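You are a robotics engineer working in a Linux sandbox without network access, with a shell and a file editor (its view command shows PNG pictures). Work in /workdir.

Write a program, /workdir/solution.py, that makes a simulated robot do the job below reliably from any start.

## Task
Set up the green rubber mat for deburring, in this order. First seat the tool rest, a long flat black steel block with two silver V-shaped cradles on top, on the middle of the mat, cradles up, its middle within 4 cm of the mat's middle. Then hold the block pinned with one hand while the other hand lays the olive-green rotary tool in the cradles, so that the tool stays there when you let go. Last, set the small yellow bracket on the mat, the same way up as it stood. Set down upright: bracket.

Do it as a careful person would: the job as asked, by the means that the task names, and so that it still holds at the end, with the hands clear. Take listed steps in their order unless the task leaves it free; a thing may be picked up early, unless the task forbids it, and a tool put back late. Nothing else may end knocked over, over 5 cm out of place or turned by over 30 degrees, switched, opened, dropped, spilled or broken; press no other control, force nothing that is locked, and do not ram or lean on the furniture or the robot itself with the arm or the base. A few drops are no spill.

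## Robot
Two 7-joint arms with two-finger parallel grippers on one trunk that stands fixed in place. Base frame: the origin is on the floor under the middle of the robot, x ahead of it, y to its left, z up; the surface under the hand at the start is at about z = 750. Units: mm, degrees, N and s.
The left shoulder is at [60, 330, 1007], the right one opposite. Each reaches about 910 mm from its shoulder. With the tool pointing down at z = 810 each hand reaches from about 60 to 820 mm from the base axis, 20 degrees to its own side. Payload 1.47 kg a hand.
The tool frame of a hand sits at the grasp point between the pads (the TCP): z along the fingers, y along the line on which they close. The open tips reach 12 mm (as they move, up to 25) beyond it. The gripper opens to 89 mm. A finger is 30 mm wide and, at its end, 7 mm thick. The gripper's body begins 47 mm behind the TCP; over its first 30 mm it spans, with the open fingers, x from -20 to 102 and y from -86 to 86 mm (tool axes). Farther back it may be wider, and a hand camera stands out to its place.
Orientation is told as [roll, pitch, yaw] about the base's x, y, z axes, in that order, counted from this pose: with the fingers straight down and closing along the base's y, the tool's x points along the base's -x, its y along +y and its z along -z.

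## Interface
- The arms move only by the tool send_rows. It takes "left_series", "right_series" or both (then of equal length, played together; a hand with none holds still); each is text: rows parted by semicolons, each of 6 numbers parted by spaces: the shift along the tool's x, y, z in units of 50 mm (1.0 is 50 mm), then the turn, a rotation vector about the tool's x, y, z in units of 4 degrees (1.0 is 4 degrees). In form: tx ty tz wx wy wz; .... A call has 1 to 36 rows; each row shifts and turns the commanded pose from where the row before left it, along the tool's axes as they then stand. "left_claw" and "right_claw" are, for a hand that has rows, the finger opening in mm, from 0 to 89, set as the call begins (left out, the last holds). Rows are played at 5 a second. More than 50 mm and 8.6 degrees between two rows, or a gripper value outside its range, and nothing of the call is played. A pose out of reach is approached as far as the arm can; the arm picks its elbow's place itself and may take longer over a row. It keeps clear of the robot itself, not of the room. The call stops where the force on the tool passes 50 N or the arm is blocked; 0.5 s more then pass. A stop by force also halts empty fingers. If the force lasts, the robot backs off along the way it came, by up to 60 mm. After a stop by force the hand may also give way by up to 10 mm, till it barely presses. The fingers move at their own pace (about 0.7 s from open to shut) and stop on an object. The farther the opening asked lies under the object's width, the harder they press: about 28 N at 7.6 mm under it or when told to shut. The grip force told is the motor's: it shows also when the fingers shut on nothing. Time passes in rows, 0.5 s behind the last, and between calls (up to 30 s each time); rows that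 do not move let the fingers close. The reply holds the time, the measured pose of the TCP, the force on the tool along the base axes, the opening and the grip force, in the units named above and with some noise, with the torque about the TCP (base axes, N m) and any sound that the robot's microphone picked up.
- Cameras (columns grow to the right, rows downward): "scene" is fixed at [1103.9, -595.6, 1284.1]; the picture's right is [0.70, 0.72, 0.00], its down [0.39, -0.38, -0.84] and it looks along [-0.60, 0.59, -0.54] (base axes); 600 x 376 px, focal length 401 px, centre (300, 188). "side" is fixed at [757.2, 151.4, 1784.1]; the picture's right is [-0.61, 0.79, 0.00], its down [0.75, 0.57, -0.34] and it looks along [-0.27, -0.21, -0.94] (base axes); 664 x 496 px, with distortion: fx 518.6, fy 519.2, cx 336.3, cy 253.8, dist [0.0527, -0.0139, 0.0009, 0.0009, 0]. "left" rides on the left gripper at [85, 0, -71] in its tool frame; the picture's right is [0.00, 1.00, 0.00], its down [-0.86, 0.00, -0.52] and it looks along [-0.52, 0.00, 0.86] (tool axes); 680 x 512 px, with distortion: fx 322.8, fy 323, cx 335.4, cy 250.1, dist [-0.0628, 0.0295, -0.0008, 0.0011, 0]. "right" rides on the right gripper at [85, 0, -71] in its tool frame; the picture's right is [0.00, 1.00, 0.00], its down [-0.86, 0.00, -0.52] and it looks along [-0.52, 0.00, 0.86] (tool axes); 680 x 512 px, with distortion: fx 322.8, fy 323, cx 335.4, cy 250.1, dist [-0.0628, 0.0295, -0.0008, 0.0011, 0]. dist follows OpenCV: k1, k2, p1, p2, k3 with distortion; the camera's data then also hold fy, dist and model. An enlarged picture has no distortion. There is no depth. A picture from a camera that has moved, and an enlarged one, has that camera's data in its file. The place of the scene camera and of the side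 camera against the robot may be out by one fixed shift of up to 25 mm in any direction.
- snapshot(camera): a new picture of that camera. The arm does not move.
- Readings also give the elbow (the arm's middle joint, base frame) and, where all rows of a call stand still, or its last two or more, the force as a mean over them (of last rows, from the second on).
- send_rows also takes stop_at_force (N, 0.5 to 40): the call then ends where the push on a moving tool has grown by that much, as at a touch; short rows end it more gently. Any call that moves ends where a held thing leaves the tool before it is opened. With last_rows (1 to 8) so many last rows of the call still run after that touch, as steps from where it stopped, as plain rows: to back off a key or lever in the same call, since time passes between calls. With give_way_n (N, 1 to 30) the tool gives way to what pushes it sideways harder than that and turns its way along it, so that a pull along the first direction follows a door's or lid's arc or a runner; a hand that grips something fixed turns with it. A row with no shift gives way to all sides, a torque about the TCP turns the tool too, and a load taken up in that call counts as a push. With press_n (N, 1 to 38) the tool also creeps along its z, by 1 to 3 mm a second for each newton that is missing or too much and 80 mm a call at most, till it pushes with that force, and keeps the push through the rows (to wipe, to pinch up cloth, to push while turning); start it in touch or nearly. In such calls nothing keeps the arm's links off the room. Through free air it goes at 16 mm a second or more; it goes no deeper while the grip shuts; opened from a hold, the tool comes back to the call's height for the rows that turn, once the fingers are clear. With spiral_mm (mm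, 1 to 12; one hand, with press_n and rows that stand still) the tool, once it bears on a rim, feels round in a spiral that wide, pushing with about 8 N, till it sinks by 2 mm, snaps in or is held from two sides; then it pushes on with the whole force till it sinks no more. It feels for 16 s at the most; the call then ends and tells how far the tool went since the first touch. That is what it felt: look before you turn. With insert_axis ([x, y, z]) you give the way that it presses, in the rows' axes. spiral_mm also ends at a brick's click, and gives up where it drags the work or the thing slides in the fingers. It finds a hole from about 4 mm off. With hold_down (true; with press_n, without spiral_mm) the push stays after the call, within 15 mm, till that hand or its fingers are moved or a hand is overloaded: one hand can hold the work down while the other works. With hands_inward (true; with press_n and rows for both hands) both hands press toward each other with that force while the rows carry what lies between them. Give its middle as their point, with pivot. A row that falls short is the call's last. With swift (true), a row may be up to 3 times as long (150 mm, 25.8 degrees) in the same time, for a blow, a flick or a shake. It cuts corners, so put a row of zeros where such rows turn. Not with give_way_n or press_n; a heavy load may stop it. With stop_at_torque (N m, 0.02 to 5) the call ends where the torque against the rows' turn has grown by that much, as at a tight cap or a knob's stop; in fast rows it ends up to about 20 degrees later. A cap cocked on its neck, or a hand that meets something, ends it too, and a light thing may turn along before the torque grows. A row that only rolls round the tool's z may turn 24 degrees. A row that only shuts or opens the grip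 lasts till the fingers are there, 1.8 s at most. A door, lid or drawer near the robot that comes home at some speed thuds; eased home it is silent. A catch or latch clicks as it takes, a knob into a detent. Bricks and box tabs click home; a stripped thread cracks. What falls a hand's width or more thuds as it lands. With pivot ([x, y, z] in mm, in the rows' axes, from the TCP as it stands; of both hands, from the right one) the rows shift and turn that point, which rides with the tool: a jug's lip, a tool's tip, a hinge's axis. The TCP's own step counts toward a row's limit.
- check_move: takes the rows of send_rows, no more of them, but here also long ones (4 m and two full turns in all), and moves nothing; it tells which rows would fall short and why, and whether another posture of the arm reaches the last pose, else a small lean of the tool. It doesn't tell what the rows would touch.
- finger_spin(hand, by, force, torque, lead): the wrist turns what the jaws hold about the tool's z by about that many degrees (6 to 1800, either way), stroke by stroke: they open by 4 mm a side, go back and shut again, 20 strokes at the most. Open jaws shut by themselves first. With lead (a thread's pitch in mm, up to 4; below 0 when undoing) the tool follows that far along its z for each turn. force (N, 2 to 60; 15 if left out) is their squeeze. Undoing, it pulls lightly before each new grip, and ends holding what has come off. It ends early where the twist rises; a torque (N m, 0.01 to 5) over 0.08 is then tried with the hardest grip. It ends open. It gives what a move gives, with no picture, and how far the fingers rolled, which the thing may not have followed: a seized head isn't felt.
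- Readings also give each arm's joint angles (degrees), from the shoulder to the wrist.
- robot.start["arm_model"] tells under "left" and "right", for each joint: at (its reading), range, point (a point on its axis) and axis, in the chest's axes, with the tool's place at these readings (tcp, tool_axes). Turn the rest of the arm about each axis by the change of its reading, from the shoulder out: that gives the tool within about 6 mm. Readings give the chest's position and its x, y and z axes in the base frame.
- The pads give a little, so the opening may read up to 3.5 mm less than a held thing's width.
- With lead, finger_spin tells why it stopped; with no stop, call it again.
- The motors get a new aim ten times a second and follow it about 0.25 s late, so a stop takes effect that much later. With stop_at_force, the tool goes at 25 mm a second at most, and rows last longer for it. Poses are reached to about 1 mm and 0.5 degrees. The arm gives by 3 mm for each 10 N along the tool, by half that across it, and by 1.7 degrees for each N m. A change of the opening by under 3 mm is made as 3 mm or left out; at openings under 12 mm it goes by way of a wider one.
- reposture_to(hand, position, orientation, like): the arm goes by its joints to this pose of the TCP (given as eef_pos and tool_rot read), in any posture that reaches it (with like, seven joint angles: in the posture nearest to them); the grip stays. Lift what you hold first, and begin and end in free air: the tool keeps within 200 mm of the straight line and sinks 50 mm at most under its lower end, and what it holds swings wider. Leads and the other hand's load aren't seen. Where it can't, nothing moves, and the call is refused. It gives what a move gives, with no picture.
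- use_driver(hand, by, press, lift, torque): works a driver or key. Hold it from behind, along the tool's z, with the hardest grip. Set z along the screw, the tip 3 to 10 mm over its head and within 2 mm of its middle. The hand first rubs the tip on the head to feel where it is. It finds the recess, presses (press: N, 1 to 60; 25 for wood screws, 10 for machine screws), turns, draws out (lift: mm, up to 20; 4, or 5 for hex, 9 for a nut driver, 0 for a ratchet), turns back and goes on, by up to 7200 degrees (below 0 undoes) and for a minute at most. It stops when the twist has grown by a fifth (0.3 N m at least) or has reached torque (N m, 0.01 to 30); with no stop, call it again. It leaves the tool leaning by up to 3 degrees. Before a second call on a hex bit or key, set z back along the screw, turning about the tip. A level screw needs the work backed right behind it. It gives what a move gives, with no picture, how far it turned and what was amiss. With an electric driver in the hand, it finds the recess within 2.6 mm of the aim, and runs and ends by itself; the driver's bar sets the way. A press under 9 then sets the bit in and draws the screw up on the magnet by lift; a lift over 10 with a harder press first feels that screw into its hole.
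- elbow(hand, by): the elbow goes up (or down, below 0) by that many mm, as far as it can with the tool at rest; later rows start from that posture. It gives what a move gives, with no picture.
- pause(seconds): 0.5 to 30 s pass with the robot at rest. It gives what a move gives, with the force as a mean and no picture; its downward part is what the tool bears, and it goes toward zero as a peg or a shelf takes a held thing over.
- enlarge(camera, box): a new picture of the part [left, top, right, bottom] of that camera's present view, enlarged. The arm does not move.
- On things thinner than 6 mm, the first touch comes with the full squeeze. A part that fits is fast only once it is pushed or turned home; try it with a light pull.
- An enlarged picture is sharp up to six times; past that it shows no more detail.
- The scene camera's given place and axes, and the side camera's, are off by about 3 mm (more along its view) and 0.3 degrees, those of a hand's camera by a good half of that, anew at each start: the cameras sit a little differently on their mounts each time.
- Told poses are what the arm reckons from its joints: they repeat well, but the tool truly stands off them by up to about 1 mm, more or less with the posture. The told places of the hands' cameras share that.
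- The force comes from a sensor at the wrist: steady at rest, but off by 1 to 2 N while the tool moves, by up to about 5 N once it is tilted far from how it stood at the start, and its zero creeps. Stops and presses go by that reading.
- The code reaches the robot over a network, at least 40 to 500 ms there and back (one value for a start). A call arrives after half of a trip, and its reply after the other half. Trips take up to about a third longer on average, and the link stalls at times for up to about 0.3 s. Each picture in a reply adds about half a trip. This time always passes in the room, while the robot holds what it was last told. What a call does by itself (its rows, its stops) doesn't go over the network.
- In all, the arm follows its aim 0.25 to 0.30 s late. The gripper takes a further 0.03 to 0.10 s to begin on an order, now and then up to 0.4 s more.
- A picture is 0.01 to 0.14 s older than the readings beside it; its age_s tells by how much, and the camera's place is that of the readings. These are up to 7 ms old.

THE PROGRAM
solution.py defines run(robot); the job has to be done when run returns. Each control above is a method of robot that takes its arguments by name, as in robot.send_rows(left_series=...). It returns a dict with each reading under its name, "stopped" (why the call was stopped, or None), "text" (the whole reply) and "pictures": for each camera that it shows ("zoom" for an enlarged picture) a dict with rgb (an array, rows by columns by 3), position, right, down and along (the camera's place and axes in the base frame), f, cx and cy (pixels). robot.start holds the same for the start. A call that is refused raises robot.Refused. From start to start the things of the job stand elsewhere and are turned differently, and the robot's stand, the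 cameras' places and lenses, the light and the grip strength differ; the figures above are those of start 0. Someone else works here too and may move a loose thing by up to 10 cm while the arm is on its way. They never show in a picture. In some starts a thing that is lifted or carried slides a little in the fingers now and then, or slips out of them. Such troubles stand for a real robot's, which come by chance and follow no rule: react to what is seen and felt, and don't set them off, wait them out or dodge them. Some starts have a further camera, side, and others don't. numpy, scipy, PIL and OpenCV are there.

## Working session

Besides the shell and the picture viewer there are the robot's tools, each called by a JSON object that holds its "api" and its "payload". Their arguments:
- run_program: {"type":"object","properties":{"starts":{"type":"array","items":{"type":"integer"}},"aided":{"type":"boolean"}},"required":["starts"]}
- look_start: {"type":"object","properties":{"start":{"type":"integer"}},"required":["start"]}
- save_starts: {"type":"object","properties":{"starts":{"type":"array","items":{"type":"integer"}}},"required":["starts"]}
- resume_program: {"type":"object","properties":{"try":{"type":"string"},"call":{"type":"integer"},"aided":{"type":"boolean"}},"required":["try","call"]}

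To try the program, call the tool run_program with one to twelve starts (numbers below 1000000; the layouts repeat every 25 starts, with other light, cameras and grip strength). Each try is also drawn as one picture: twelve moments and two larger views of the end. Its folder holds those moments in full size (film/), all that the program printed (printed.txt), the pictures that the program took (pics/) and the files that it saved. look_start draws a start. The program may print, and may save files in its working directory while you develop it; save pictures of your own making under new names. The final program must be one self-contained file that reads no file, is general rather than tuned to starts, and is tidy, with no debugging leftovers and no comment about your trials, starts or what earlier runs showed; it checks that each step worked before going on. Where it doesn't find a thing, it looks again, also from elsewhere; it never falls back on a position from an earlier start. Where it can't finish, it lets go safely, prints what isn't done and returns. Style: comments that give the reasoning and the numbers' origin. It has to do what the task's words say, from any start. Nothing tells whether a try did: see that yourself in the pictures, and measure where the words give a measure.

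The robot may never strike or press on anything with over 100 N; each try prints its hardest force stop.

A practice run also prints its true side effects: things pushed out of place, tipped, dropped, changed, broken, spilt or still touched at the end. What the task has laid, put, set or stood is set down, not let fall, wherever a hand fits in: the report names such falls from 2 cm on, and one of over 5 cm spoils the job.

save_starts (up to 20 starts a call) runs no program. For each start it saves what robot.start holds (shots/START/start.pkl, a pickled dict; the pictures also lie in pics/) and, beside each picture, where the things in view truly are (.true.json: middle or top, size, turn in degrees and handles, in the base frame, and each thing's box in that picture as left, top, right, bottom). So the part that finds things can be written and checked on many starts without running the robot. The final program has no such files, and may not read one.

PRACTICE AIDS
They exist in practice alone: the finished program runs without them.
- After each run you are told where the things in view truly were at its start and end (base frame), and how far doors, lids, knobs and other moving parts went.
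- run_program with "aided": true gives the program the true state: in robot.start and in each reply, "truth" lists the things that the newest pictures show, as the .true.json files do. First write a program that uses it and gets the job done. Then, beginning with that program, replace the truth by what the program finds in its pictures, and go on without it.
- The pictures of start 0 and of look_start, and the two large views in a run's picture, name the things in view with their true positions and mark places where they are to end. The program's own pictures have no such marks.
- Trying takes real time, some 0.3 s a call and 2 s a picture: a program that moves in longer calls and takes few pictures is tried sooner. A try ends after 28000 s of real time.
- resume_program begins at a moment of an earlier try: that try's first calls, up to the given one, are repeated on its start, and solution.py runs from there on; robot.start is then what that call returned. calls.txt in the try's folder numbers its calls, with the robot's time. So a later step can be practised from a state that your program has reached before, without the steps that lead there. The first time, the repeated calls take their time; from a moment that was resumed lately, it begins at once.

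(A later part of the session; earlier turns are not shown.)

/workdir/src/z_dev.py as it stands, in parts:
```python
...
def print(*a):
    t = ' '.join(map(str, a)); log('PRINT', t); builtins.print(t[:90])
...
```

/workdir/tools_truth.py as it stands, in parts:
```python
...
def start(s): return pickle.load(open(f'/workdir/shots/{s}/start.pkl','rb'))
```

```bash
cd /workdir && cut -c1-230 runs/011_start120/log.txt | head -150
```

```text
SURVEY
   SEE mat [745.1 -77.6 750.    0.1   0. ] err [0.1 0.4 0.  0.1] truetilt 0.0 {'in sight': 0.68, 'teal': 0.93, 'ring': 1.0} 0.1s
  #1 R t=1.5 rows3 [ 475.  -247.5 1050. ] [0.1 0.  0. ] F [-0.4  0.1  0.2] w 88.9 0.0 E [85, -423, 1289] J [78, -22, -56, 114, -19, 79, -152] 
  #2 pic0 right t=-1.0
   SEE tool rest [ 481.1 -125.9  750.    88.5    0. ] err [-1.8 -2.2  0.   1.5] truetilt 0.0 {'in sight': 1.0, 'black': 0.82, 'steel': 0.97, 'silver': 0.68, 'ring': 1.0} 0.9s
   SEE mat [747.5 -80.2 750.   -0.4   0. ] err [ 2.5 -2.2  0.  -0.4] truetilt 0.0 {'in sight': 0.8, 'teal': 0.92, 'ring': 0.99} 0.1s
  #3 L t=3.8 rows2 [ 477.1  140.  1050.1] [ 0.1  0.1 -0.1] F [0.  0.  0.3] w 88.9 0.1 E [91, 321, 1303] J [40, -4, -15, 108, -1, 76, -155] 
  #4 pic1 left t=-1.0
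   SEE rotary tool [519.1  41.9 768.5  -0.2   0. ] err [ 0.1  1.9 -0.5 -0.2] truetilt 1.0 {'in sight': 1.0, 'black': 0.99, 'olive': 0.8, 'switch': 0.52, 'ring': 0.99} 0.5s
   SEE bracket [528.6 186.2 750.  184.3   0. ] err [ 1.3 -1.3  0.  -0.7] truetilt 0.0 {'in sight': 1.0, 'yellow': 0.96, 'ring': 0.99} 0.5s
   SEE mat [744.4 -77.5 750.   -0.1   0. ] err [-0.6  0.5  0.  -0.1] truetilt 0.0 {'in sight': 0.77, 'teal': 0.96, 'ring': 1.0} 0.1s
SEAT_REST
  #5 R t=7.5 rows8 [ 464.  -277.8 1029.8] [  0.   -0.1 -54.9] F [0.2 0.  0.3] w 88.9 0.0 E [60, -416, 1292] J [63, -22, -48, 120, -17, 75, -103] 
  #6 L t=9.7 rows8 [ 464.8  252.5 1030.2] [ 0.   0.1 54.9] F [0.  0.  0.1] w 88.9 0.1 E [51, 353, 1304] J [30, -14, -17, 120, -4, 73, -111] 
  #7 R t=12.3 rows6 [ 482.1 -127.1  829.9] [ -0.2   0.2 -91.9] F [ 0.1 -0.1  0.3] w 80.2 0.0 E [136, -235, 1279] J [69, 16, -44, 127, 17, 43, -75] 
  #8 pic2 right t=-1.0
   SEE tool rest [ 480.  -125.3  750.    87.1    0. ] err [-1.3 -1.1  0.   0.1] truetilt 0.0 {'in sight': 1.0, 'black': 0.96, 'steel': 0.91, 'silver': 0.62, 'ring': 0.95} 1.1s
 TAKE tool rest (0, 0.3, 0, 0, 80, 60)
  #9 R t=14.6 rows1 [ 480.2 -124.6  828.8] [  0.1  -0.1 -92.9] F [0.2 0.3 0.2] w 80.2 0.2 E [135, -234, 1279] J [70, 16, -44, 127, 16, 42, -73] 
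  #10 R t=18.1 rows2 [ 480.4 -124.6  765.8] [  0.1  -0.1 -92.8] F [ 0.1 -0.3  1.4] w 80.2 0.5 E [161, -201, 1256] J [63, 25, -36, 128, 26, 34, -79] TOUCH
  #11 R t=19.6 rows1 [ 480.5 -123.6  771.5] [  0.1  -0.1 -92.8] F [ 0.  -0.2  0. ] w 80.2 0.1 E [158, -204, 1258] J [63, 24, -37, 128, 25, 35, -79] 
  #12 R t=21.3 rows1 [ 479.7 -123.4  771.1] [  0.   -0.1 -92.8] F [-0.7 -0.9  1.3] w 60.0 28.3 E [158, -204, 1258] J [64, 24, -37, 128, 25, 35, -78] 
  #13 R t=22.3 rows2 [ 479.8 -123.6  786.7] [  0.   -0.1 -92.8] F [ 0.   0.  -5.3] w 60.0 28.1 E [152, -213, 1265] J [65, 21, -38, 128, 22, 37, -77] 
  #14 R t=27.1 rows21 [709.7 -80.6 787.5] [  0.2   0.2 121.6] F [ 0.2 -0.1  0.1] w 0.0 22.9 E [296, -164, 1081] J [43, 69, -48, 54, 46, 74, 62] stopped in row 20 (right hand): the held thing left the tool; the commanded pose is no
PRINT Setback: stopped in row 20 (right hand): the held thing left the tool; the commanded pose is now the measured one
  #16 R t=29.8 rows3 [709.8 -80.5 845.5] [  0.2   0.2 121.6] F [-0.2  0.1 -0.2] w 0.0 22.8 E [294, -173, 1102] J [42, 64, -49, 51, 44, 79, 64] 
  #17 pic3 right t=-1.0
   SEE tool rest None {'in sight': 0.78, 'black': 0.6, 'steel': 0.38, 'silver': 0.72, 'ring': 0.99} 1.0s
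  #18 R t=34.4 rows13 [ 465.1 -135.4  917.9] [   0.1   25.3 -144.8] F [-1.5  0.6  0.6] w 88.9 0.1 E [18, -270, 1296] J [158, 19, -131, 147, 42, 26, -42] 
  #19 pic4 right t=-1.0
   SEE tool rest None {'in sight': 0.39, 'black': 0.68, 'steel': -0.06, 'silver': 0.71, 'ring': 1.0} 0.8s
  #20 R t=37.6 rows8 [ 481.7 -143.8  920.2] [  0.   25.1 -85.3] F [-0.3  0.2 -0.1] w 88.9 0.2 E [106, -314, 1301] J [145, 1, -131, 129, 33, 53, -101] 
  #21 pic5 right t=-1.0
   SEE tool rest [686.9 -84.3 752.  314.7   0. ] err [ 0.2 -1.7  0.   0.7] truetilt 0.0 {'in sight': 0.98, 'black': 0.71, 'steel': 0.26, 'silver': 0.69, 'ring': 1.0} 0.7s
SEAT_REST
  #22 R t=39.9 rows4 [ 464.3 -275.7 1030.6] [  0.1  -0.1 -85.2] F [-0.1  0.6  0.2] w 88.9 0.1 E [37, -270, 1298] J [142, 19, -140, 121, 12, 74, -98] 
  #23 L t=40.6 rows1 [ 464.1  252.3 1029.9] [ 0.   0.1 54.9] F [0.  0.  0.2] w 88.9 0.1 E [51, 353, 1304] J [30, -14, -17, 120, -4, 73, -111] 
  #24 R t=43.6 rows8 [687.4 -85.9 831.5] [  0.1   0.1 -45.5] F [ 0.  -0.4 -0.1] w 80.2 0.1 E [331, -313, 1129] J [175, -58, -134, 65, -40, 72, -95] 
  #25 pic6 right t=-1.0
   SEE tool rest [688.3 -84.2 752.  313.7   0. ] err [ 1.  -0.6  0.  -0.3] truetilt 0.0 {'in sight': 1.0, 'black': 0.84, 'steel': 0.79, 'silver': 0.72, 'ring': 0.99} 1.0s
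 TAKE tool rest (0, 0.3, 180, 0, 80, 60)
  #26 R t=46.4 rows1 [687.  -82.9 830.1] [  0.    0.1 -45.9] F [ 0.1 -0.1 -0.1] w 80.2 0.0 E [331, -312, 1128] J [176, -59, -134, 65, -40, 72, -95] 
  #27 R t=47.2 rows1 [688.6 -84.5 831.2] [  0.    0.1 -46.5] F [ 0.  -0.2  0.2] w 80.2 0.0 E [333, -313, 1125] J [175, -60, -132, 64, -42, 73, -94] 
  #28 R t=50.8 rows2 [689.  -84.  767.9] [  0.    0.1 -46.5] F [ 0.  -0.5  1.1] w 80.2 0.4 E [343, -316, 1098] J [175, -65, -133, 66, -46, 67, -92] TOUCH
  #29 R t=51.5 rows1 [688.1 -84.2 772.9] [  0.    0.1 -46.4] F [-0.1 -0.2 -0.4] w 80.2 0.0 E [342, -317, 1101] J [175, -64, -133, 66, -46, 67, -92] 
  #30 R t=53.2 rows1 [688.  -84.4 773.7] [  0.1   0.  -46.2] F [-1.  -0.1  0.7] w 60.0 27.6 E [342, -317, 1102] J [175, -64, -133, 66, -46, 67, -92] 
  #31 R t=54.2 rows2 [688.2 -84.2 789.1] [ -0.4   0.  -46.2] F [-0.2  0.3 -4.9] w 60.0 27.7 E [340, -315, 1106] J [175, -64, -132, 65, -45, 70, -93] 
  #32 R t=55.7 rows3 [720.  -79.7 788.9] [  0.2   0.1 -66.2] F [ 0.  -0.6 -5.5] w 60.0 27.8 E [356, -301, 1022] J [175, -87, -91, 46, -87, 92, -72] 
  #33 R t=56.5 rows1 [719.8 -79.2 789.1] [  0.2   0.2 -66.1] F [ 0.2  0.1 -5.6] w 60.0 27.9 E [356, -301, 1022] J [175, -87, -91, 46, -87, 91, -72] 
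  #34 R t=58.1 rows1 [720.3 -79.3 773.5] [  0.2   0.2 -66.1] F [ 0.  -0.2 -5.4] w 60.0 27.4 E [356, -302, 1015] J [175, -88, -91, 47, -88, 90, -72] TOUCH
  #35 R t=59.1 rows1 [720.4 -79.4 773.8] [  0.2   0.2 -66.1] F [ 0.  -0.2  0. ] w 79.4 0.1 E [356, -302, 1015] J [175, -88, -91, 47, -88, 90, -72] 
  #36 R t=60.1 rows3 [720.  -80.2 795. ] [  0.1   0.2 -66.6] F [-0.1 -0.2  0.1] w 79.4 0.0 E [356, -301, 1025] J [175, -86, -91, 46, -87, 92, -72] 
  #37 R t=61.0 rows2 [719.9 -81.1 812.6] [  0.1   0.2 -66.6] F [-0.2 -0.2 -0.1] w 79.4 0.0 E [355, -299, 1033] J [176, -85, -90, 45, -86, 93, -72] 
PRINT Setback: the right hand fell short of its aim
  #38 R t=62.2 rows3 [720.2 -84.2 832.1] [  0.1   0.2 -66.6] F [ 0.  -0.1 -0.1] w 79.4 0.0 E [353, -299, 1047] J [176, -82, -94, 45, -81, 93, -73] 
  #39 R t=63.0 rows2 [718.6 -83.8 843.3] [  0.1   0.2 -66.6] F [-0.1 -0.1 -0.2] w 79.4 0.1 E [352, -297, 1052] J [176, -81, -93, 44, -81, 94, -73] 
PRINT Setback: the right hand fell short of its aim
  #40 pic7 right t=-1.0
   SEE tool rest [719.2 -79.5 752.  293.9   0. ] err [ 0.1 -0.9  0.  -0.1] truetilt 0.0 {'in sight': 1.0, 'black': 0.87, 'steel': 0.77, 'silver': 0.67, 'ring': 0.98} 0.9s
LAY_TOOL
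   CHOOSE None 0.1s
  #41 R t=66.5 rows9 [ 462.2 -276.5 1028.4] [  0.7   0.  -66.8] F [-0.4 -0.3 -0.1] w 79.4 0.0 E [204, -568, 1113] J [112, -74, -56, 116, -60, 111, -55] 
  #42 R t=67.3 rows1 [ 464.  -277.8 1030.2] [ -0.3   0.1 -66.9] F [-0.3 -0.2  0. ] w 79.4 0.1 E [206, -565, 1117] J [113, -74, -57, 114, -59, 111, -55] 
SHIFT_TOOL
  #43 L t=71.5 rows17 [513.1  41.3 837.7] [  0.1  15.1 179.7] F [-0.2 -0.1  0.2] w 55.9 0.0 E [161, 246, 1274] J [44, 16, -10, 124, -12, 28, 45] 
  #44 pic8 left t=-1.0
   SEE rotary tool [519.6  39.6 768.5  -0.3   0. ] err [ 0.6 -0.4 -0.5 -0.3] truetilt 1.0 {'in sight': 1.0, 'black': 0.96, 'olive': 0.77, 'switch': 0.79, 'ring': 0.98} 0.6s
 TAKE rotary tool (-3, -16, 0, 15, 56, 36)
  #45 L t=73.1 rows1 [512.9  40.  837.9] [  0.2  15.1 179.7] F [-0.2  0.1  0.1] w 55.9 0.2 E [161, 245, 1274] J [44, 16, -10, 124, -12, 28, 45] 
  #46 L t=76.0 rows2 [512.1  40.3 779.3] [ -0.2  14.7 179.6] F [-0.2  0.   0.2] w 55.9 0.0 E [186, 222, 1254] J [44, 24, -10, 124, -13, 20, 46] 
  #47 L t=77.9 rows1 [511.7  40.5 779.1] [ -0.1  14.7 179.9] F [ 0.2 -0.1  0.4] w 36.1 27.6 E [186, 221, 1254] J [44, 24, -10, 125, -13, 20, 47] 
  #48 L t=78.8 rows2 [512.3  40.4 795. ] [ -0.2  14.7 179.9] F [-0.4 -0.1 -2.5] w 36.1 27.3 E [179, 228, 1260] J [44, 22, -10, 124, -13, 23, 46] 
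  #49 L t=81.9 rows12 [614.3  38.8 798.7] [-0.1 14.9 90.1] F [-0.1 -0.1 -2.1] w 36.1 28.5 E [288, 304, 1197] J [0, 41, 29, 96, -7, 41, -63] 
  #50 L t=82.9 rows1 [614.1  39.1 798.7] [-0.1 14.9 90. ] F [ 0.1  0.2 -2.3] w 36.1 27.7 E [288, 304, 1197] J [0, 41, 29, 96, -7, 41, -63] TOUCH
  #51 L t=83.9 rows1 [614.1  38.9 798.7] [-0.1 14.9 90. ] F [-0.2  0.3 -1.9] w 36.1 27.8 E [288, 304, 1197] J [0, 41, 29, 96, -7, 41, -63] TOUCH
  #52 L t=84.8 rows1 [614.2  38.8 798.9] [-0.1 14.9 89.9] F [0.  0.1 0.1] w 55.5 0.1 E [288, 304, 1197] J [0, 41, 29, 95, -7, 41, -63] 
  #53 L t=86.0 rows3 [613.8  39.3 856.6] [-0.1 14.9 90. ] F [ 0.   0.3 -0.1] w 55.5 0.1 E [269, 308, 1218] J [-1, 36, 31, 94, -5, 48, -63] 
  #54 pic9 left t=-1.0
   SEE rotary tool [612.8  35.1 770.5 270.    0. ] err [ 0.9 -2.2  0.5 -0. ] truetilt 0.0 {'in sight': 1.0, 'black': 0.63, 'olive': 0.77, 'switch': 0.76, 'ring': 0.98} 1.1s
LAY_TOOL
PIN
  #55 R t=93.5 rows28 [ 751.3 -181.7  859.2] [  0.1 -30.1  91.8] F [-0.6  0.5  0.2] w 0.0 19.8 E [342, -409, 1062] J [154, -76, -106, 54, -41, 74, 108] 
  #56 R t=95.5 rows3 [ 750.6 -148.5  799.8] [ -0.1 -30.2  91.8] F [-0.8  0.6 -0.3] w 0.0 20.2 E [349, -397, 1036] J [157, -81, -109, 55, -43, 68, 109] 
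  #57 R t=97.0 rows1 [ 750.3 -148.8  788.7] [  0.  -30.1  91.8] F [-0.4  0.3 -0.2] w 0.0 20.4 E [349, -397, 1031] J [157, -82, -109, 55, -43, 67, 109] TOUCH
  #58 R t=98.7 rows5 [ 751.1 -148.6  788.7] [ -0.2 -30.3  91.8] F [-5.4 -0.9 12.1] w 0.0 22.2 E [349, -397, 1030] J [157, -82, -109, 55, -43, 67, 108] 
OVERVIEW
  #59 L t=101.0 rows8 [ 553.9   53.3 1009.4] [  0.1  30.3 145.3] F [ 0.  -0.1 -0.1] w 88.5 0.1 E [98, 305, 1301] J [-2, -2, 31, 123, 8, 28, -12] 
  #60 pic10 left t=-1.0
   SEE mat [745.3 -79.9 750.   -0.1   0. ] err [ 0.3 -1.9  0.  -0.1] truetilt 0.0 {'in sight': 0.67, 'teal': 0.84, 'ring': 1.0} 0.2s
  #61 L t=103.8 rows5 [698.1 -32.2 877.1] [  0.1  29.8 113.6] F [ 0.2  0.2 -0.2] w 88.5 0.1 E [305, 290, 1171] J [3, 48, 32, 79, -4, 36, -42] 
  #62 pic11 left t=-1.0
   SEE tool rest [718.7 -78.6 752.  294.    0. ] err [-0.9 -1.   0.   0. ] truetilt 0.0 {'in sight': 0.92, 'black': 0.89, 'steel': 0.86, 'silver': 0.72, 'ring': 0.99} 1.0s
LAY_TOOL
  #63 L t=107.4 rows4 [613.   45.2 840.3] [ 0.1 30.  90.2] F [ 0.1  0.1 -0.1] w 59.7 0.0 E [283, 368, 1200] J [-19, 42, 47, 102, -1, 37, -73] 
  #64 pic12 left t=-1.0
   SEE rotary tool [613.   34.8 770.5 269.9   0. ] err [ 1.2 -2.   0.5 -0.1] truetilt 0.0 {'in sight': 0.97, 'black': 0.79, 'olive': 0.79, 'switch': 0.84, 'ring': 0.96} 1.2s
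 TAKE rotary tool (-3, -16, 0, 30, 60, 36)
  #65 L t=109.5 rows1 [612.5  45.3 841.6] [ 0.1 30.  90.2] F [0.2 0.2 0. ] w 59.7 0.0 E [283, 368, 1201] J [-20, 42, 47, 102, -1, 37, -73] 
  #66 L t=112.5 rows2 [612.4  45.9 782. ] [ 0.1 30.  90.2] F [0.1 0.  0. ] w 59.7 0.0 E [304, 367, 1174] J [-17, 48, 43, 102, -3, 31, -74] 
  #67 L t=113.7 rows1 [612.6  45.4 782.8] [-0.1 30.  89.9] F [ 0.9  1.4 -0.3] w 36.1 27.7 E [304, 367, 1174] J [-17, 48, 43, 102, -3, 31, -74] 
  #68 L t=115.4 rows2 [613.   45.8 798.4] [-0.2 30.  89.9] F [ 0.2  0.2 -2.7] w 36.1 28.0 E [298, 367, 1182] J [-18, 46, 44, 102, -2, 33, -74] 
  #69 L t=117.6 rows7 [ 615.6 -105.3  799. ] [  0.   29.9 114. ] F [-0.1 -0.3 -2.5] w 36.1 28.3 E [294, 246, 1171] J [14, 47, 26, 93, -2, 18, -36] 
  #70 pic13 left t=-1.0
   SEE rotary tool [ 618.3 -115.3  784.2  -66.    -2. ] err [-0.2 -1.2 -1.8  0. ] truetilt 0.0 ('slide', array([-0.2, -1.6, -2.3, -2. ])) 0.2s
  #71 L t=120.0 rows8 [712.7 -61.4 848.9] [  0.1  29.9 113.9] F [ 0.1 -0.4 -2.6] w 36.1 27.9 E [317, 260, 1139] J [10, 54, 27, 70, -2, 36, -43] 
  #72 pic14 left t=-1.0
   SEE rotary tool [715.9 -71.3 833.2 -66.1   1.1] err [-0.4 -1.5 -0.8 -0.1] truetilt 1.0 ('slide', array([-0.1, -1.1, -3.2,  1.1])) 0.1s
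  #73 L t=122.2 rows1 [712.7 -61.6 826.1] [ -0.2  30.3 113.8] F [ 0.4  0.  -0.9] w 36.1 28.1 E [321, 259, 1131] J [10, 56, 27, 71, -2, 33, -43] TOUCH
  #74 L t=124.0 rows1 [711.6 -62.  826.7] [  0.1  29.9 113.9] F [0.3 0.  0. ] w 55.5 0.0 E [321, 258, 1131] J [10, 56, 26, 71, -2, 34, -43] 
  #75 L t=125.2 rows3 [711.9 -62.2 885. ] [  0.   29.8 113.9] F [ 0.   0.  -0.6] w 55.5 0.1 E [310, 261, 1153] J [10, 52, 27, 69, -2, 40, -42] 
  #76 pic15 left t=-1.0
   SEE rotary tool [715.7 -71.8 810.5 294.2   1.2] err [ 0.4 -1.  -1.5  0.2] truetilt 2.0 {'in sight': 0.95, 'black': 0.72, 'olive': 0.81, 'switch': 0.81, 'ring': 0.99} 1.2s
  #77 R t=128.1 rows5 [ 752.1 -187.   848.6] [  0.6 -30.1  91.9] F [-0.6  0.4 -0.3] w 0.0 20.0 E [343, -406, 1056] J [155, -77, -107, 52, -40, 75, 107] 
  #78 R t=128.9 rows1 [ 753.4 -189.7  858.8] [  0.2 -30.4  92.1] F [-0.7  0.4 -0.4] w 0.0 20.0 E [343, -407, 1059] J [155, -77, -107, 51, -40, 76, 106] 
  #79 R t=131.9 rows8 [ 464.  -278.2 1028.3] [ -0.2   0.1 124.8] F [-0.1 -0.2 -0.5] w 0.0 20.1 E [127, -532, 1215] J [96, -50, -62, 118, -43, 90, 99] 
  #80 R t=132.7 rows1 [ 465.6 -279.6 1030.8] [ -0.2   0.1 124.8] F [-0.2 -0.3 -0.4] w 0.0 19.6 E [127, -531, 1216] J [96, -50, -62, 117, -42, 90, 99] 
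  #81 pic16 left t=-1.0
   SEE rotary tool [715.4 -71.6 810.  293.9   0.5] err [ 0.1 -1.2 -2.  -0.1] truetilt 2.0 {'in sight': 0.97, 'black': 0.77, 'olive': 0.78, 'switch': 0.88, 'ring': 0.99} 0.5s
SET_BRACKET
  #82 R t=134.2 rows1 [ 465.3 -279.6 1029.4] [  0.1  -0.1 125.2] F [-0.4 -0.1 -0.5] w 0.0 20.0 E [128, -531, 1216] J [96, -49, -63, 117, -42, 91, 99] 
  #83 L t=137.0 rows11 [533.2 187.3 834.4] [  -0.1    0.  -175.6] F [-0.5  0.2  0.3] w 49.8 0.0 E [182, 295, 1276] J [16, 15, 1, 122, 0, 44, 22] 
  #84 pic17 left t=-1.0
   SEE bracket [530.5 184.3 750.  185.8   0. ] err [-0.4  0.7  0.   0.8] truetilt 0.0 {'in sight': 1.0, 'yellow': 0.9, 'ring': 0.97} 0.7s
 TAKE bracket (-6, 2, 180, 0, 50, 30)
  #85 L t=138.7 rows1 [536.7 184.3 834.1] [  -0.2   -0.1 -174.2] F [-0.2  0.1  0.3] w 49.8 0.1 E [185, 293, 1275] J [16, 16, 1, 120, -1, 44, 23] 
  #86 L t=141.6 rows2 [537.1 183.7 777.2] [   0.2    0.2 -174.2] F [-0.2  0.1  0.3] w 49.8 0.1 E [214, 285, 1258] J [16, 22, 1, 122, 0, 35, 23] 
  #87 L t=142.7 rows1 [537.  183.8 777.2] [   0.2    0.2 -174.2] F [-0.2  0.1  0.7] w 30.0 28.3 E [214, 285, 1258] J [16, 22, 1, 122, 0, 35, 23] 
  #88 L t=143.7 rows2 [537.  184.1 793.3] [   0.2    0.2 -174.2] F [-0.2  0.2  0.2] w 30.0 27.7 E [205, 288, 1264] J [16, 20, 1, 122, 0, 37, 23] 
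  #89 L t=145.3 rows5 [626.4 120.1 793.8] [   0.     0.  -175.7] F [-0.5  0.   0.1] w 30.0 28.2 E [267, 258, 1208] J [19, 37, 2, 94, -1, 49, 26] 
  #90 L t=146.9 rows1 [626.  120.3 779. ] [  -0.3   -0.3 -175.7] F [-0.6  0.2  0.8] w 30.0 28.1 E [272, 255, 1202] J [19, 39, 2, 94, -2, 48, 26] TOUCH
  #91 L t=148.0 rows1 [626.1 120.3 779. ] [  -0.3   -0.3 -175.7] F [-0.3  0.1  0.3] w 50.2 0.0 E [272, 255, 1202] J [19, 39, 2, 94, -2, 48, 26] 
  #92 L t=149.2 rows3 [625.7 120.1 836.6] [   0.    -0.1 -175.7] F [-0.2  0.  -0.1] w 50.2 0.0 E [254, 262, 1223] J [19, 34, 2, 93, -1, 54, 25] 
  #93 pic18 left t=-1.0
   SEE bracket [619.4 119.6 752.  184.3   0. ] err [-0.3  0.4  0.   0.3] truetilt 0.0 {'in sight': 1.0, 'yellow': 0.92, 'ring': 1.0} 0.7s
  #94 R t=150.9 rows1 [ 465.5 -279.6 1029.6] [  0.1  -0.1 125.1] F [-0.3 -0.3 -0.2] w 0.0 20.3 E [128, -531, 1216] J [96, -49, -63, 117, -42, 91, 99] 
OVERVIEW
  #95 L t=153.1 rows7 [ 556.1   51.5 1010.1] [  0.4  30.1 145.3] F [-0.1  0.2 -0.2] w 88.9 0.0 E [102, 306, 1301] J [19, -1, 10, 122, 7, 29, -12] 
  #96 pic19 left t=-1.0
   SEE mat [745.8 -79.2 750.   -0.    0. ] err [-0.2 -1.2  0.  -0. ] truetilt 0.0 {'in sight': 0.63, 'teal': 0.98, 'ring': 1.0} 0.2s
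PRINT Done: the rest is seated, the tool lies in its cradles and the bracket stands on the mat.
```

```bash
cd /workdir && ls runs/011_start120 && sed -n 46,56p runs/011_start120/calls.txt | cut -c1-260; grep -c TOUCH runs/01*/log.txt; grep -B1 TOUCH runs/010*/log.txt runs/011*/log.txt runs/009*/log.txt | cut -c1-130 | grep -v "^--" | awk '{print}' | head -100 | sed -e 's/runs\///' -e 's/\/log.txt//' | cut -c1-120 | grep -A0 -c TOUCH; python3 - <<'E'
import pickle,numpy as np
s=pickle.load(open('/workdir/shots/0/start.pkl','rb'))
for side in ('left','right'):
    m=s['arm_model'][side]
    print(side, m.keys() if isinstance(m,dict) else type(m))
    for j in m['joints']: print(j)
E
```

```text
calls.txt
film
film.png
log.txt
pics
pics.pkl
printed.txt
solution.py
46 76.0 s send_rows
47 77.9 s send_rows
48 78.8 s send_rows
49 81.9 s send_rows
50 82.9 s send_rows
51 83.9 s send_rows
52 84.8 s send_rows
53 86.0 s send_rows
54 86.1 s snapshot
55 93.5 s send_rows
56 95.5 s send_rows
runs/010_start102/log.txt:0
runs/011_start107/log.txt:7
runs/011_start120/log.txt:8
runs/011_start127/log.txt:9
0
left dict_keys(['at', 'range', 'point', 'axis', 'slides', 'tcp', 'tool_axes'])Traceback (most recent call last):
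  File "<stdin>", line 6, in <module>
KeyError: 'joints'
```

```bash
cd /workdir && python3 - <<'E'
import pickle,numpy as np
np.set_printoptions(suppress=True,precision=2)
s=pickle.load(open('/workdir/shots/0/start.pkl','rb'))
for side in ('left','right'):
    m=s['arm_model'][side]
    for k,v in m.items(): print(side,k,np.array(v).tolist())
for i in range(0,40,3):
    s=pickle.load(open(f'/workdir/shots/{i}/start.pkl','rb'))
    print(i,s['left_joint angles'],s['right_joint angles'],s['left_eef_pos'],s['right_eef_pos'])
E
cat > solution.py <<'E'
import numpy as np
def run(robot):
    s=robot.start
    print(s['left_eef_pos'],s['left_tool_rot'],s['left_wrist_force'])
    c,sn=np.cos(np.radians(15)),np.sin(np.radians(15))
    for f in (4,4,4,6):
        # straight down in the tool's axes
        r=robot.send_rows(left_series=f"{-0.48*sn:.3f} 0 {0.48*c:.3f} 0 0 0",stop_at_force=f)
        print(r['t'],r['left_eef_pos'],r['left_wrist_force'],r['left_wrist_torque'],r['stopped'])
        if r['left_eef_pos'][2]<785: break
    print(r['text'][-600:])
E
```

```text
left at [39.99, -11.15, -13.06, 120.42, -2.67, 70.54, -151.95]
left range [[-175.0, 175.0], [-116.0, 118.0], [-175.0, 175.0], [-3.0, 181.0], [-175.0, 175.0], [-95.0, 178.0], [-175.0, 175.0]]
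left point [[60.0, 330.0, 0.0], [60.0, 330.0, 0.0], [16.6, 366.4, 287.5], [62.7, 343.2, 297.4], [372.0, 182.4, 255.8], [372.0, 182.4, 255.8], [439.0, 146.7, 158.7]]
left axis [[0.0, 0.0, -1.0], [0.6427, 0.7661, 0.0], [0.1481, -0.1243, -0.9811], [0.4562, 0.8888, -0.0437], [-0.8317, 0.4434, 0.3343], [0.4705, 0.8824, 0.0003], [0.0009, -0.0008, 1.0]]
left slides [False, False, False, False, False, False, False]
left tcp [438.9, 146.8, 8.9]
left tool_axes [[-1.0, 0.0004, 0.0009], [0.0004, 1.0, 0.0008], [-0.0009, 0.0008, -1.0]]
right at [104.43, -37.8, -70.74, 120.67, -36.5, 76.76, -132.05]
right range [[-175.0, 175.0], [-116.0, 118.0], [-175.0, 175.0], [-3.0, 181.0], [-175.0, 175.0], [-95.0, 178.0], [-175.0, 175.0]]
right point [[60.0, -330.0, 0.0], [60.0, -330.0, 0.0], [104.7, -503.9, 231.5], [149.3, -478.3, 242.1], [416.6, -251.3, 224.3], [416.6, -251.3, 224.3], [467.6, -194.9, 127.3]]
right axis [[0.0, 0.0, 1.0], [-0.9685, -0.2492, 0.0], [0.1527, -0.5936, 0.7901], [-0.5053, 0.6402, 0.5786], [0.6526, 0.7222, -0.2291], [-0.742, 0.6704, -0.0004], [0.0003, -0.0003, -1.0]]
right slides [False, False, False, False, False, False, False]
right tcp [467.6, -194.9, -22.5]
right tool_axes [[-1.0, 0.0008, -0.0003], [0.0008, 1.0, -0.0003], [0.0003, -0.0003, -1.0]]
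0 [40.0, -11.1, -13.1, 120.4, -2.7, 70.5, -152.0] [104.4, -37.8, -70.7, 120.7, -36.5, 76.8, -132.1] [438.9, 146.7, 1015.9] [467.8, -195.0, 984.3]
3 [28.4, -3.0, 2.8, 114.1, 0.2, 68.8, -148.9] [101.2, -37.0, -87.1, 107.2, -37.9, 77.9, -155.8] [453.7, 90.9, 1004.1] [552.2, -361.7, 984.4]
6 [40.2, -11.5, -13.0, 117.9, -2.7, 73.4, -151.9] [109.5, -38.6, -87.0, 99.9, -38.8, 84.1, -151.9] [438.7, 146.3, 1033.8] [566.1, -326.9, 1016.2]
9 [36.9, -10.8, 2.3, 110.5, 0.5, 80.1, -140.9] [57.8, -43.3, -32.5, 127.0, -21.7, 91.3, -147.6] [387.3, 60.2, 1077.1] [361.6, -288.6, 1084.0]
12 [20.2, 5.2, 17.2, 106.5, -1.8, 68.5, -141.9] [59.5, -42.3, -40.7, 126.9, -26.1, 87.9, -151.9] [461.7, 30.8, 993.7] [392.0, -324.1, 1060.9]
15 [47.5, -10.6, -18.9, 113.9, -3.5, 76.2, -150.3] [77.1, -38.5, -42.8, 120.2, -25.1, 90.0, -138.8] [442.3, 137.6, 1051.0] [398.1, -236.2, 1084.4]
18 [66.5, -21.0, -44.9, 113.7, -14.8, 81.7, -154.3] [83.4, -17.2, -50.6, 118.0, -13.8, 73.6, -142.0] [458.1, 242.2, 1072.2] [440.5, -141.3, 1025.7]
21 [53.4, -23.5, -27.4, 117.8, -10.7, 83.4, -150.8] [90.6, -45.5, -59.0, 125.3, -37.9, 83.9, -134.0] [413.0, 208.9, 1084.0] [435.4, -248.8, 1009.6]
24 [24.3, 6.5, 13.7, 106.4, -1.6, 67.3, -141.5] [-60.9, -19.4, 43.2, 112.1, 13.2, 82.6, 158.9] [462.0, 22.7, 984.8] [464.4, -396.5, 1078.9]
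27 [61.1, -23.7, -22.5, 119.6, -8.9, 82.6, -138.5] [59.3, -26.2, -21.7, 121.0, -9.5, 83.8, -139.3] [369.0, 131.1, 1079.8] [363.3, -146.7, 1082.5]
30 [24.4, 5.4, 13.7, 97.4, -1.3, 77.3, -141.7] [72.7, -38.7, -61.2, 127.3, -34.3, 76.5, -153.2] [462.4, 22.3, 1047.8] [453.0, -347.2, 986.9]
33 [40.0, -14.0, -13.9, 117.3, -3.4, 76.4, -152.8] [81.9, -26.5, -49.0, 120.9, -20.2, 77.9, -139.5] [433.3, 161.8, 1051.1] [427.1, -178.6, 1037.4]
36 [73.4, 67.5, -112.8, 117.6, 59.3, 98.1, 128.9] [37.1, -11.9, 1.5, 112.6, 0.3, 79.3, -141.4] [490.9, 368.3, 978.2] [385.6, -68.1, 1070.4]
39 [125.6, -36.0, -94.6, 102.3, -37.1, 77.3, -140.7] [83.4, -26.2, -48.2, 114.2, -19.4, 84.3, -139.6] [563.0, 210.2, 980.9] [427.7, -177.3, 1077.2]
```

{"api": "resume_program", "payload": {"try": "011_start120", "call": 49}}

```text
start 120: the program ran to its end; ended at 86 s after 4 calls; force stops 0; side effects: rotary is still touched; picture: runs/012_start120/film.png
truly, at the start (base frame, mm): iron rest middle [479.0, -124.0, 774.0], turned -3.0 degrees; green craft mat middle [745.0, -78.0, 751.0], turned -90.0 degrees; rotary tool middle [508.0, 40.0, 769.0], turned -90.0 degrees; iron rest top [479.0, -124.0, 778.0], turned -3.0 degrees; rough bracket middle [530.0, 185.0, 771.0], turned -175.0 degrees; rotary tool power switch middle [514.0, 40.0, 793.0], turned to -7.0 degrees (shut -7.0, open 7.0); grinding stone middle [414.0, 40.0, 767.0], turned to 0.0 degrees (shut 0.0, open 360.0); computer mouse middle [565.0, -428.0, 765.0], turned -96.0 degrees
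truly, at the end (base frame, mm): iron rest middle [720.0, -79.0, 776.0], turned -156.0 degrees; green craft mat middle [745.0, -78.0, 751.0], turned -90.0 degrees; rotary tool middle [615.0, 47.0, 770.0], turned -180.0 degrees; iron rest top [720.0, -79.0, 780.0], turned -156.0 degrees; rough bracket middle [530.0, 185.0, 771.0], turned -175.0 degrees; rotary tool power switch middle [615.0, 40.0, 794.0], turned to -7.0 degrees (shut -7.0, open 7.0); grinding stone middle [615.0, 140.0, 770.0], turned to 0.3 degrees (shut 0.0, open 360.0); computer mouse middle [565.0, -428.0, 765.0], turned -96.0 degrees; filament tube middle [756.0, -494.0, 1097.0]; usb cable middle [945.0, 275.0, 753.0]
truly, parts that move: rotary tool power switch turns from -7 (shut) to 7 (open) degrees: -7 at the start, -7 to -7 on the way, -7 at the end; grinding stone turns from 0 (shut) to 360 (open) degrees: 0 at the start, 0 to 0.3 on the way, 0.3 at the end; laptop lid turns from 0 (shut) to 115 (open) degrees: -0 at the start, -0 to -0 on the way, -0 at the end; green organiser box left clip turns from 0 (shut) to 80 (open) degrees: 0 at the start, 0 to 0 on the way, 0 at the end; green organiser box right clip turns from 0 (shut) to 80 (open) degrees: 0 at the start, 0 to 0 on the way, 0 at the end
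[614.4, 38.7, 798.5] [-0.1, 14.9, 90.1] [-0.1, -0.1, -2.1]
82.9 [613.9, 39.4, 798.7] [0.1, 0.0, -2.2] [0.0, 0.01, -0.02] stopped in row 1 (left hand): the force on the tool changed by as much as was asked; the commanded pose now lies on the row's line, as far along as the tool got
83.9 [614.0, 39.3, 798.7] [0.0, 0.1, -2.3] [-0.01, -0.01, 0.0] stopped in row 1 (left hand): the force on the tool changed by as much as was asked; the commanded pose now lies on the row's line, as far along as the tool got
84.9 [614.1, 39.1, 798.6] [-0.3, 0.6, -1.7] [-0.06, 0.0, -0.03] stopped in row 1 (left hand): the force on the tool changed by as much as was asked; the commanded pose now lies on the row's line, as far along as the tool got
86.0 [614.5, 38.9, 798.5] [-0.1, 0.5, -1.7] [-0.04, 0.01, -0.02] stopped in row 1 (left hand): the force on the tool changed by as much as was asked; the commanded pose now lies on the row's line, as far along as the tool got
.8, 1030.4]
right_tool_rot: [-0.3, 0.1, -66.9]
right_wrist_force: [0.0, 0.1, -0.3]
right_wrist_torque: [-0.02, 0.0, 0.0]
right_grip_width: 79.4
right_gripper_force: 0.1
right_joint angles: [112.7, -73.6, -56.9, 114.4, -59.2, 111.3, -55.2]
right_elbow: [206.0, -564.9, 1117.2]
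left joints allow a turn about the tool's z of: [140.0, -270.0]
chest position: [-0.1, 0.1, 1007.1]
chest axes: [[1.0, 0.0, 0.0], [0.0, 1.0, 0.0], [0.0, 0.0, 1.0]]
stopped in row 1 (left hand): the force on the tool changed by as much as was asked; the commanded pose now lies on the row's line, as far along as the tool got
```

```bash
cd /workdir && grep -E "^  #[0-9]+ [LR]|^[A-Z]" runs/011_start127/log.txt | sed -E 's/ F \[[^]]*\]//; s/ w [0-9.]+ [0-9.]+//; s/rows[0-9]+ //' | cut -c1-140 | awk 'NR%1==0' | grep -E " R |^[A-Z]" | head -50
cat > solution.py <<'E'
import numpy as np
def run(robot):
    s=robot.start
    for side in ('right','left'):
        print(side,s[side+'_joint angles'])
        try:
            r=robot.reposture_to(hand=side,position=s[side+'_eef_pos'],orientation=s[side+'_tool_rot'],like=[35,0,0,115,0,70,-145])
            print(r['t'],r[side+'_eef_pos'],r[side+'_tool_rot'],r[side+'_joint angles'],r['stopped'],[k for k in r if 'allow' in k],r['text'].split('chest axes')[1][55:250])
        except robot.Refused as e: print('refused',e)
E
```

```text
SURVEY
  #1 R t=1.5 [ 426.2 -249.4 1050.1] [ 0.2 -0.2  0. ] E [56, -464, 1273] J [72, -33, -46, 123, -23, 82, -146] 
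SEAT_REST
  #5 R t=8.5 [ 415.3 -278.2 1029.8] [ -0.2   0.  -54.8] E [24, -445, 1279] J [57, -31, -39, 128, -19, 78, -99] 
  #7 R t=13.2 [475.3 -87.8 828.6] [  0.2  -0.4 -94.4] E [142, -234, 1277] J [62, 16, -33, 125, 12, 43, -64] 
  #8 R t=14.3 [471.9 -87.8 829.7] [  0.    0.4 -94.3] E [141, -238, 1278] J [62, 15, -32, 125, 12, 42, -64] 
  #10 R t=17.1 [477.4 -90.4 829.3] [ -0.2  -0.1 -94.8] E [142, -231, 1276] J [64, 17, -35, 124, 14, 43, -66] 
  #11 R t=20.8 [477.5 -90.3 768.2] [  0.3  -0.3 -94.8] E [164, -202, 1255] J [60, 24, -30, 126, 20, 35, -70] TOUCH
  #12 R t=22.1 [477.8 -90.3 767.7] [  0.7   0.  -95. ] E [164, -203, 1255] J [60, 24, -29, 126, 20, 34, -70] TOUCH
  #13 R t=23.1 [477.8 -90.6 773. ] [ -0.7  -0.1 -95. ] E [165, -205, 1256] J [59, 24, -29, 125, 20, 36, -70] 
  #14 R t=25.1 [476.4 -90.1 774.5] [ -0.6  -0.1 -94.5] E [163, -206, 1257] J [59, 24, -29, 125, 20, 36, -70] 
  #15 R t=26.3 [477.3 -90.5 789.2] [ -0.1  -0.4 -94.9] E [157, -213, 1263] J [60, 22, -31, 125, 18, 38, -68] 
  #16 R t=31.4 [695.7 -79.1 789.4] [ -0.3  -0.4 112.2] E [281, -154, 1101] J [46, 64, -47, 62, 45, 70, 70] 
  #17 R t=33.1 [696.  -78.6 777.5] [ -0.1  -0.3 112.1] E [283, -154, 1096] J [46, 66, -46, 62, 45, 69, 70] TOUCH
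  #18 R t=34.3 [696.3 -78.4 777.4] [ -0.2  -0.3 112.1] E [284, -155, 1096] J [46, 66, -46, 62, 45, 69, 71] TOUCH
  #19 R t=35.5 [695.6 -78.5 777.5] [ -0.2  -0.3 112.1] E [283, -154, 1096] J [46, 65, -46, 62, 45, 69, 71] 
  #20 R t=37.0 [695.3 -78.3 835.1] [ -0.1  -0.3 112. ] E [279, -162, 1119] J [46, 61, -47, 60, 42, 74, 72] 
LAY_TOOL
LAY_TOOL
  #33 R t=59.0 [ 415.6 -278.7 1029.5] [  0.    0.  125.1] E [-5, -204, 1269] J [132, 35, -136, 128, 24, 80, 41] 
SHIFT_TOOL
LAY_TOOL
PIN
  #45 R t=82.9 [ 723.7 -183.5  858.5] [  0.1 -30.   90.5] E [318, -408, 1134] J [155, -58, -132, 71, -11, 61, 99] 
  #46 R t=84.3 [ 725.9 -148.8  801. ] [  0.  -29.9  90.5] E [333, -394, 1106] J [159, -63, -134, 70, -13, 54, 101] 
  #47 R t=86.2 [ 725.8 -148.7  787. ] [  0.  -29.9  90.5] E [336, -394, 1100] J [159, -65, -134, 70, -14, 53, 100] TOUCH
  #48 R t=88.0 [ 726.2 -148.6  787. ] [ -0.5 -30.   90.3] E [335, -395, 1100] J [159, -64, -134, 71, -14, 52, 101] 
OVERVIEW
LAY_TOOL
  #67 R t=119.6 [ 726.2 -189.2  848.1] [  0.2 -29.9  90.4] E [320, -412, 1126] J [154, -60, -131, 70, -13, 61, 100] 
  #68 R t=120.6 [ 726.4 -187.8  855.8] [  0.3 -29.9  90.4] E [320, -410, 1128] J [154, -59, -130, 70, -12, 62, 100] 
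  #69 R t=123.3 [ 418.3 -277.2 1029. ] [ -0.4   0.  124.6] E [0, -190, 1263] J [128, 37, -133, 128, 27, 80, 39] 
SET_BRACKET
  #71 R t=125.5 [ 418.4 -277.2 1030.7] [ -0.2  -0.2 125.1] E [1, -192, 1264] J [128, 37, -133, 127, 26, 81, 38] 
  #87 R t=154.7 [ 418.3 -277.8 1029.5] [ -0.2  -0.2 125.1] E [1, -191, 1263] J [128, 37, -133, 128, 26, 81, 38] 
OVERVIEW
PRINT Done: the rest is seated, the tool lies in its cradles and the bracket stands on the mat.
```

{"api": "run_program", "payload": {"starts": [24,36,39]}}

```text
start 24: the program ran to its end; ended at 8 s after 2 calls; force stops 0; side effects: none; picture: runs/013_start24/film.png
truly, at the start (base frame, mm): iron rest middle [403.0, -282.0, 774.0], turned 4.0 degrees; green craft mat middle [695.0, -178.0, 751.0], turned -90.0 degrees; rotary tool middle [458.0, -60.0, 769.0], turned -90.0 degrees; iron rest top [403.0, -282.0, 778.0], turned 4.0 degrees; rough bracket middle [461.0, 40.0, 771.0], turned -36.0 degrees; rotary tool power switch middle [464.0, -60.0, 793.0], turned to -7.0 degrees (shut -7.0, open 7.0); grinding stone middle [364.0, -60.0, 767.0], turned to 0.0 degrees (shut 0.0, open 360.0); filament tube middle [706.0, -594.0, 1097.0]; computer mouse middle [515.0, -528.0, 765.0], turned -96.0 degrees; feeder tube middle [855.0, -535.0, 1129.0]; desk printer print head middle [687.0, -754.0, 924.0], slid to 0.0 (shut 0.0, open 140.0)
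truly, at the end (base frame, mm): iron rest middle [403.0, -282.0, 774.0], turned 4.0 degrees; green craft mat middle [695.0, -178.0, 751.0], turned -90.0 degrees; rotary tool middle [458.0, -60.0, 769.0], turned -90.0 degrees; iron rest top [403.0, -282.0, 778.0], turned 4.0 degrees; rough bracket middle [461.0, 40.0, 771.0], turned -36.0 degrees; rotary tool power switch middle [464.0, -60.0, 793.0], turned to -7.0 degrees (shut -7.0, open 7.0); grinding stone middle [364.0, -60.0, 767.0], turned to 0.0 degrees (shut 0.0, open 360.0); filament tube middle [706.0, -594.0, 1097.0]; computer mouse middle [515.0, -528.0, 765.0], turned -96.0 degrees; feeder tube middle [855.0, -535.0, 1129.0]; desk printer print head middle [687.0, -754.0, 924.0], slid to 0.0 (shut 0.0, open 140.0)
truly, parts that move: rotary tool power switch turns from -7 (shut) to 7 (open) degrees: -7 at the start, -7 to -7 on the way, -7 at the end; grinding stone turns from 0 (shut) to 360 (open) degrees: 0 at the start, 0 to 0 on the way, 0 at the end; desk printer print head slides from 0 (shut) to 140 (open) mm: 0 at the start, 0 to 0 on the way, 0 at the end
right [-60.9, -19.4, 43.2, 112.1, 13.2, 82.6, 158.9]
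7.3 [464.7, -396.5, 1078.6] [-0.1, -0.1, -0.2] [47.4, -21.3, -46.8, 112.2, -15.5, 82.9, -175.3] None [] 
left [24.3, 6.5, 13.7, 106.4, -1.6, 67.3, -141.5]
8.3 [462.0, 22.7, 984.8] [0.0, 0.0, -0.1] [24.3, 6.5, 13.7, 106.4, -1.6, 67.3, -141.5] None []

start 36: the program ran to its end; ended at 8 s after 2 calls; force stops 0; side effects: none; picture: runs/013_start36/film.png
truly, at the start (base frame, mm): iron rest middle [340.0, -12.0, 774.0], turned -19.0 degrees; green craft mat middle [595.0, 22.0, 751.0], turned -90.0 degrees; rotary tool middle [358.0, 140.0, 769.0], turned -90.0 degrees; iron rest top [340.0, -12.0, 778.0], turned -19.0 degrees; rough bracket middle [432.0, 327.0, 771.0], turned -99.0 degrees; usb stick middle [650.0, 580.0, 803.0], turned -90.0 degrees; rotary tool power switch middle [364.0, 140.0, 793.0], turned to -7.0 degrees (shut -7.0, open 7.0); laptop lid middle [440.0, 620.0, 774.0], turned to -0.0 degrees (shut 0.0, open 115.0); laptop middle [440.0, 620.0, 758.0], turned -90.0 degrees; usb hub middle [650.0, 580.0, 765.0], turned -90.0 degrees; usb cable middle [795.0, 375.0, 753.0]; grinding stone middle [264.0, 140.0, 767.0], turned to 0.0 degrees (shut 0.0, open 360.0); filament tube middle [606.0, -394.0, 1097.0]; computer mouse middle [415.0, -328.0, 765.0], turned -96.0 degrees
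truly, at the end (base frame, mm): iron rest middle [340.0, -12.0, 774.0], turned -19.0 degrees; green craft mat middle [595.0, 22.0, 751.0], turned -90.0 degrees; rotary tool middle [358.0, 140.0, 769.0], turned -90.0 degrees; iron rest top [340.0, -12.0, 778.0], turned -19.0 degrees; rough bracket middle [432.0, 327.0, 771.0], turned -99.0 degrees; usb stick middle [650.0, 580.0, 803.0], turned -90.0 degrees; rotary tool power switch middle [364.0, 140.0, 793.0], turned to -7.0 degrees (shut -7.0, open 7.0); laptop lid middle [440.0, 620.0, 774.0], turned to -0.0 degrees (shut 0.0, open 115.0); laptop middle [440.0, 620.0, 758.0], turned -90.0 degrees; usb hub middle [650.0, 580.0, 765.0], turned -90.0 degrees; usb cable middle [795.0, 375.0, 753.0]; grinding stone middle [264.0, 140.0, 767.0], turned to 0.0 degrees (shut 0.0, open 360.0); filament tube middle [606.0, -394.0, 1097.0]; computer mouse middle [415.0, -328.0, 765.0], turned -96.0 degrees
truly, parts that move: rotary tool power switch turns from -7 (shut) to 7 (open) degrees: -7 at the start, -7 to -7 on the way, -7 at the end; laptop lid turns from 0 (shut) to 115 (open) degrees: -0 at the start, -0 to -0 on the way, -0 at the end; grinding stone turns from 0 (shut) to 360 (open) degrees: 0 at the start, 0 to 0 on the way, 0 at the end
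right [37.1, -11.9, 1.5, 112.6, 0.3, 79.3, -141.4]
0.9 [385.6, -68.1, 1070.4] [0.0, 0.0, -0.1] [37.1, -11.9, 1.5, 112.6, 0.3, 79.3, -141.4] None [] 
left [73.4, 67.5, -112.8, 117.6, 59.3, 98.1, 128.9]
7.7 [491.3, 368.2, 978.3] [0.0, 0.1, 0.0] [55.2, -13.5, -56.2, 122.7, -12.3, 65.5, -175.1] None []

start 39: the program ran to its end; ended at 5 s after 2 calls; force stops 0; side effects: none; picture: runs/013_start39/film.png
truly, at the start (base frame, mm): iron rest middle [449.0, -192.0, 774.0], turned -8.0 degrees; green craft mat middle [695.0, -28.0, 751.0], turned -90.0 degrees; rotary tool middle [458.0, 90.0, 769.0], turned -90.0 degrees; iron rest top [449.0, -192.0, 778.0], turned -8.0 degrees; rough bracket middle [456.0, 175.0, 771.0], turned -167.0 degrees; rotary tool power switch middle [464.0, 90.0, 793.0], turned to -7.0 degrees (shut -7.0, open 7.0); grinding stone middle [364.0, 90.0, 767.0], turned to 0.0 degrees (shut 0.0, open 360.0); computer mouse middle [515.0, -378.0, 765.0], turned -96.0 degrees; filament tube middle [706.0, -444.0, 1097.0]; usb stick middle [750.0, 530.0, 803.0], turned -90.0 degrees; laptop lid middle [540.0, 570.0, 774.0], turned to -0.0 degrees (shut 0.0, open 115.0); usb cable middle [895.0, 325.0, 753.0]; laptop middle [540.0, 570.0, 758.0], turned -90.0 degrees; usb hub middle [750.0, 530.0, 765.0], turned -90.0 degrees
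truly, at the end (base frame, mm): iron rest middle [449.0, -192.0, 774.0], turned -8.0 degrees; green craft mat middle [695.0, -28.0, 751.0], turned -90.0 degrees; rotary tool middle [458.0, 90.0, 769.0], turned -90.0 degrees; iron rest top [449.0, -192.0, 778.0], turned -8.0 degrees; rough bracket middle [456.0, 175.0, 771.0], turned -167.0 degrees; rotary tool power switch middle [464.0, 90.0, 793.0], turned to -7.0 degrees (shut -7.0, open 7.0); grinding stone middle [364.0, 90.0, 767.0], turned to 0.0 degrees (shut 0.0, open 360.0); computer mouse middle [515.0, -378.0, 765.0], turned -96.0 degrees; filament tube middle [706.0, -444.0, 1097.0]; usb stick middle [750.0, 530.0, 803.0], turned -90.0 degrees; laptop lid middle [540.0, 570.0, 774.0], turned to -0.0 degrees (shut 0.0, open 115.0); usb cable middle [895.0, 325.0, 753.0]; laptop middle [540.0, 570.0, 758.0], turned -90.0 degrees; usb hub middle [750.0, 530.0, 765.0], turned -90.0 degrees
truly, parts that move: rotary tool power switch turns from -7 (shut) to 7 (open) degrees: -7 at the start, -7 to -7 on the way, -7 at the end; grinding stone turns from 0 (shut) to 360 (open) degrees: 0 at the start, 0 to 0 on the way, 0 at the end; laptop lid turns from 0 (shut) to 115 (open) degrees: -0 at the start, -0 to -0 on the way, -0 at the end
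right [83.4, -26.2, -48.2, 114.2, -19.4, 84.3, -139.6]
1.7 [428.1, -177.3, 1076.8] [0.1, 0.0, 0.0] [43.2, -16.5, -17.6, 115.0, -4.9, 80.7, -152.9] None [] 
left [125.6, -36.0, -94.6, 102.3, -37.1, 77.3, -140.7]
4.8 [563.3, 210.2, 980.8] [0.1, -0.2, -0.1] [14.7, 8.5, -1.3, 104.4, 0.0, 67.0, -166.7] None []
```

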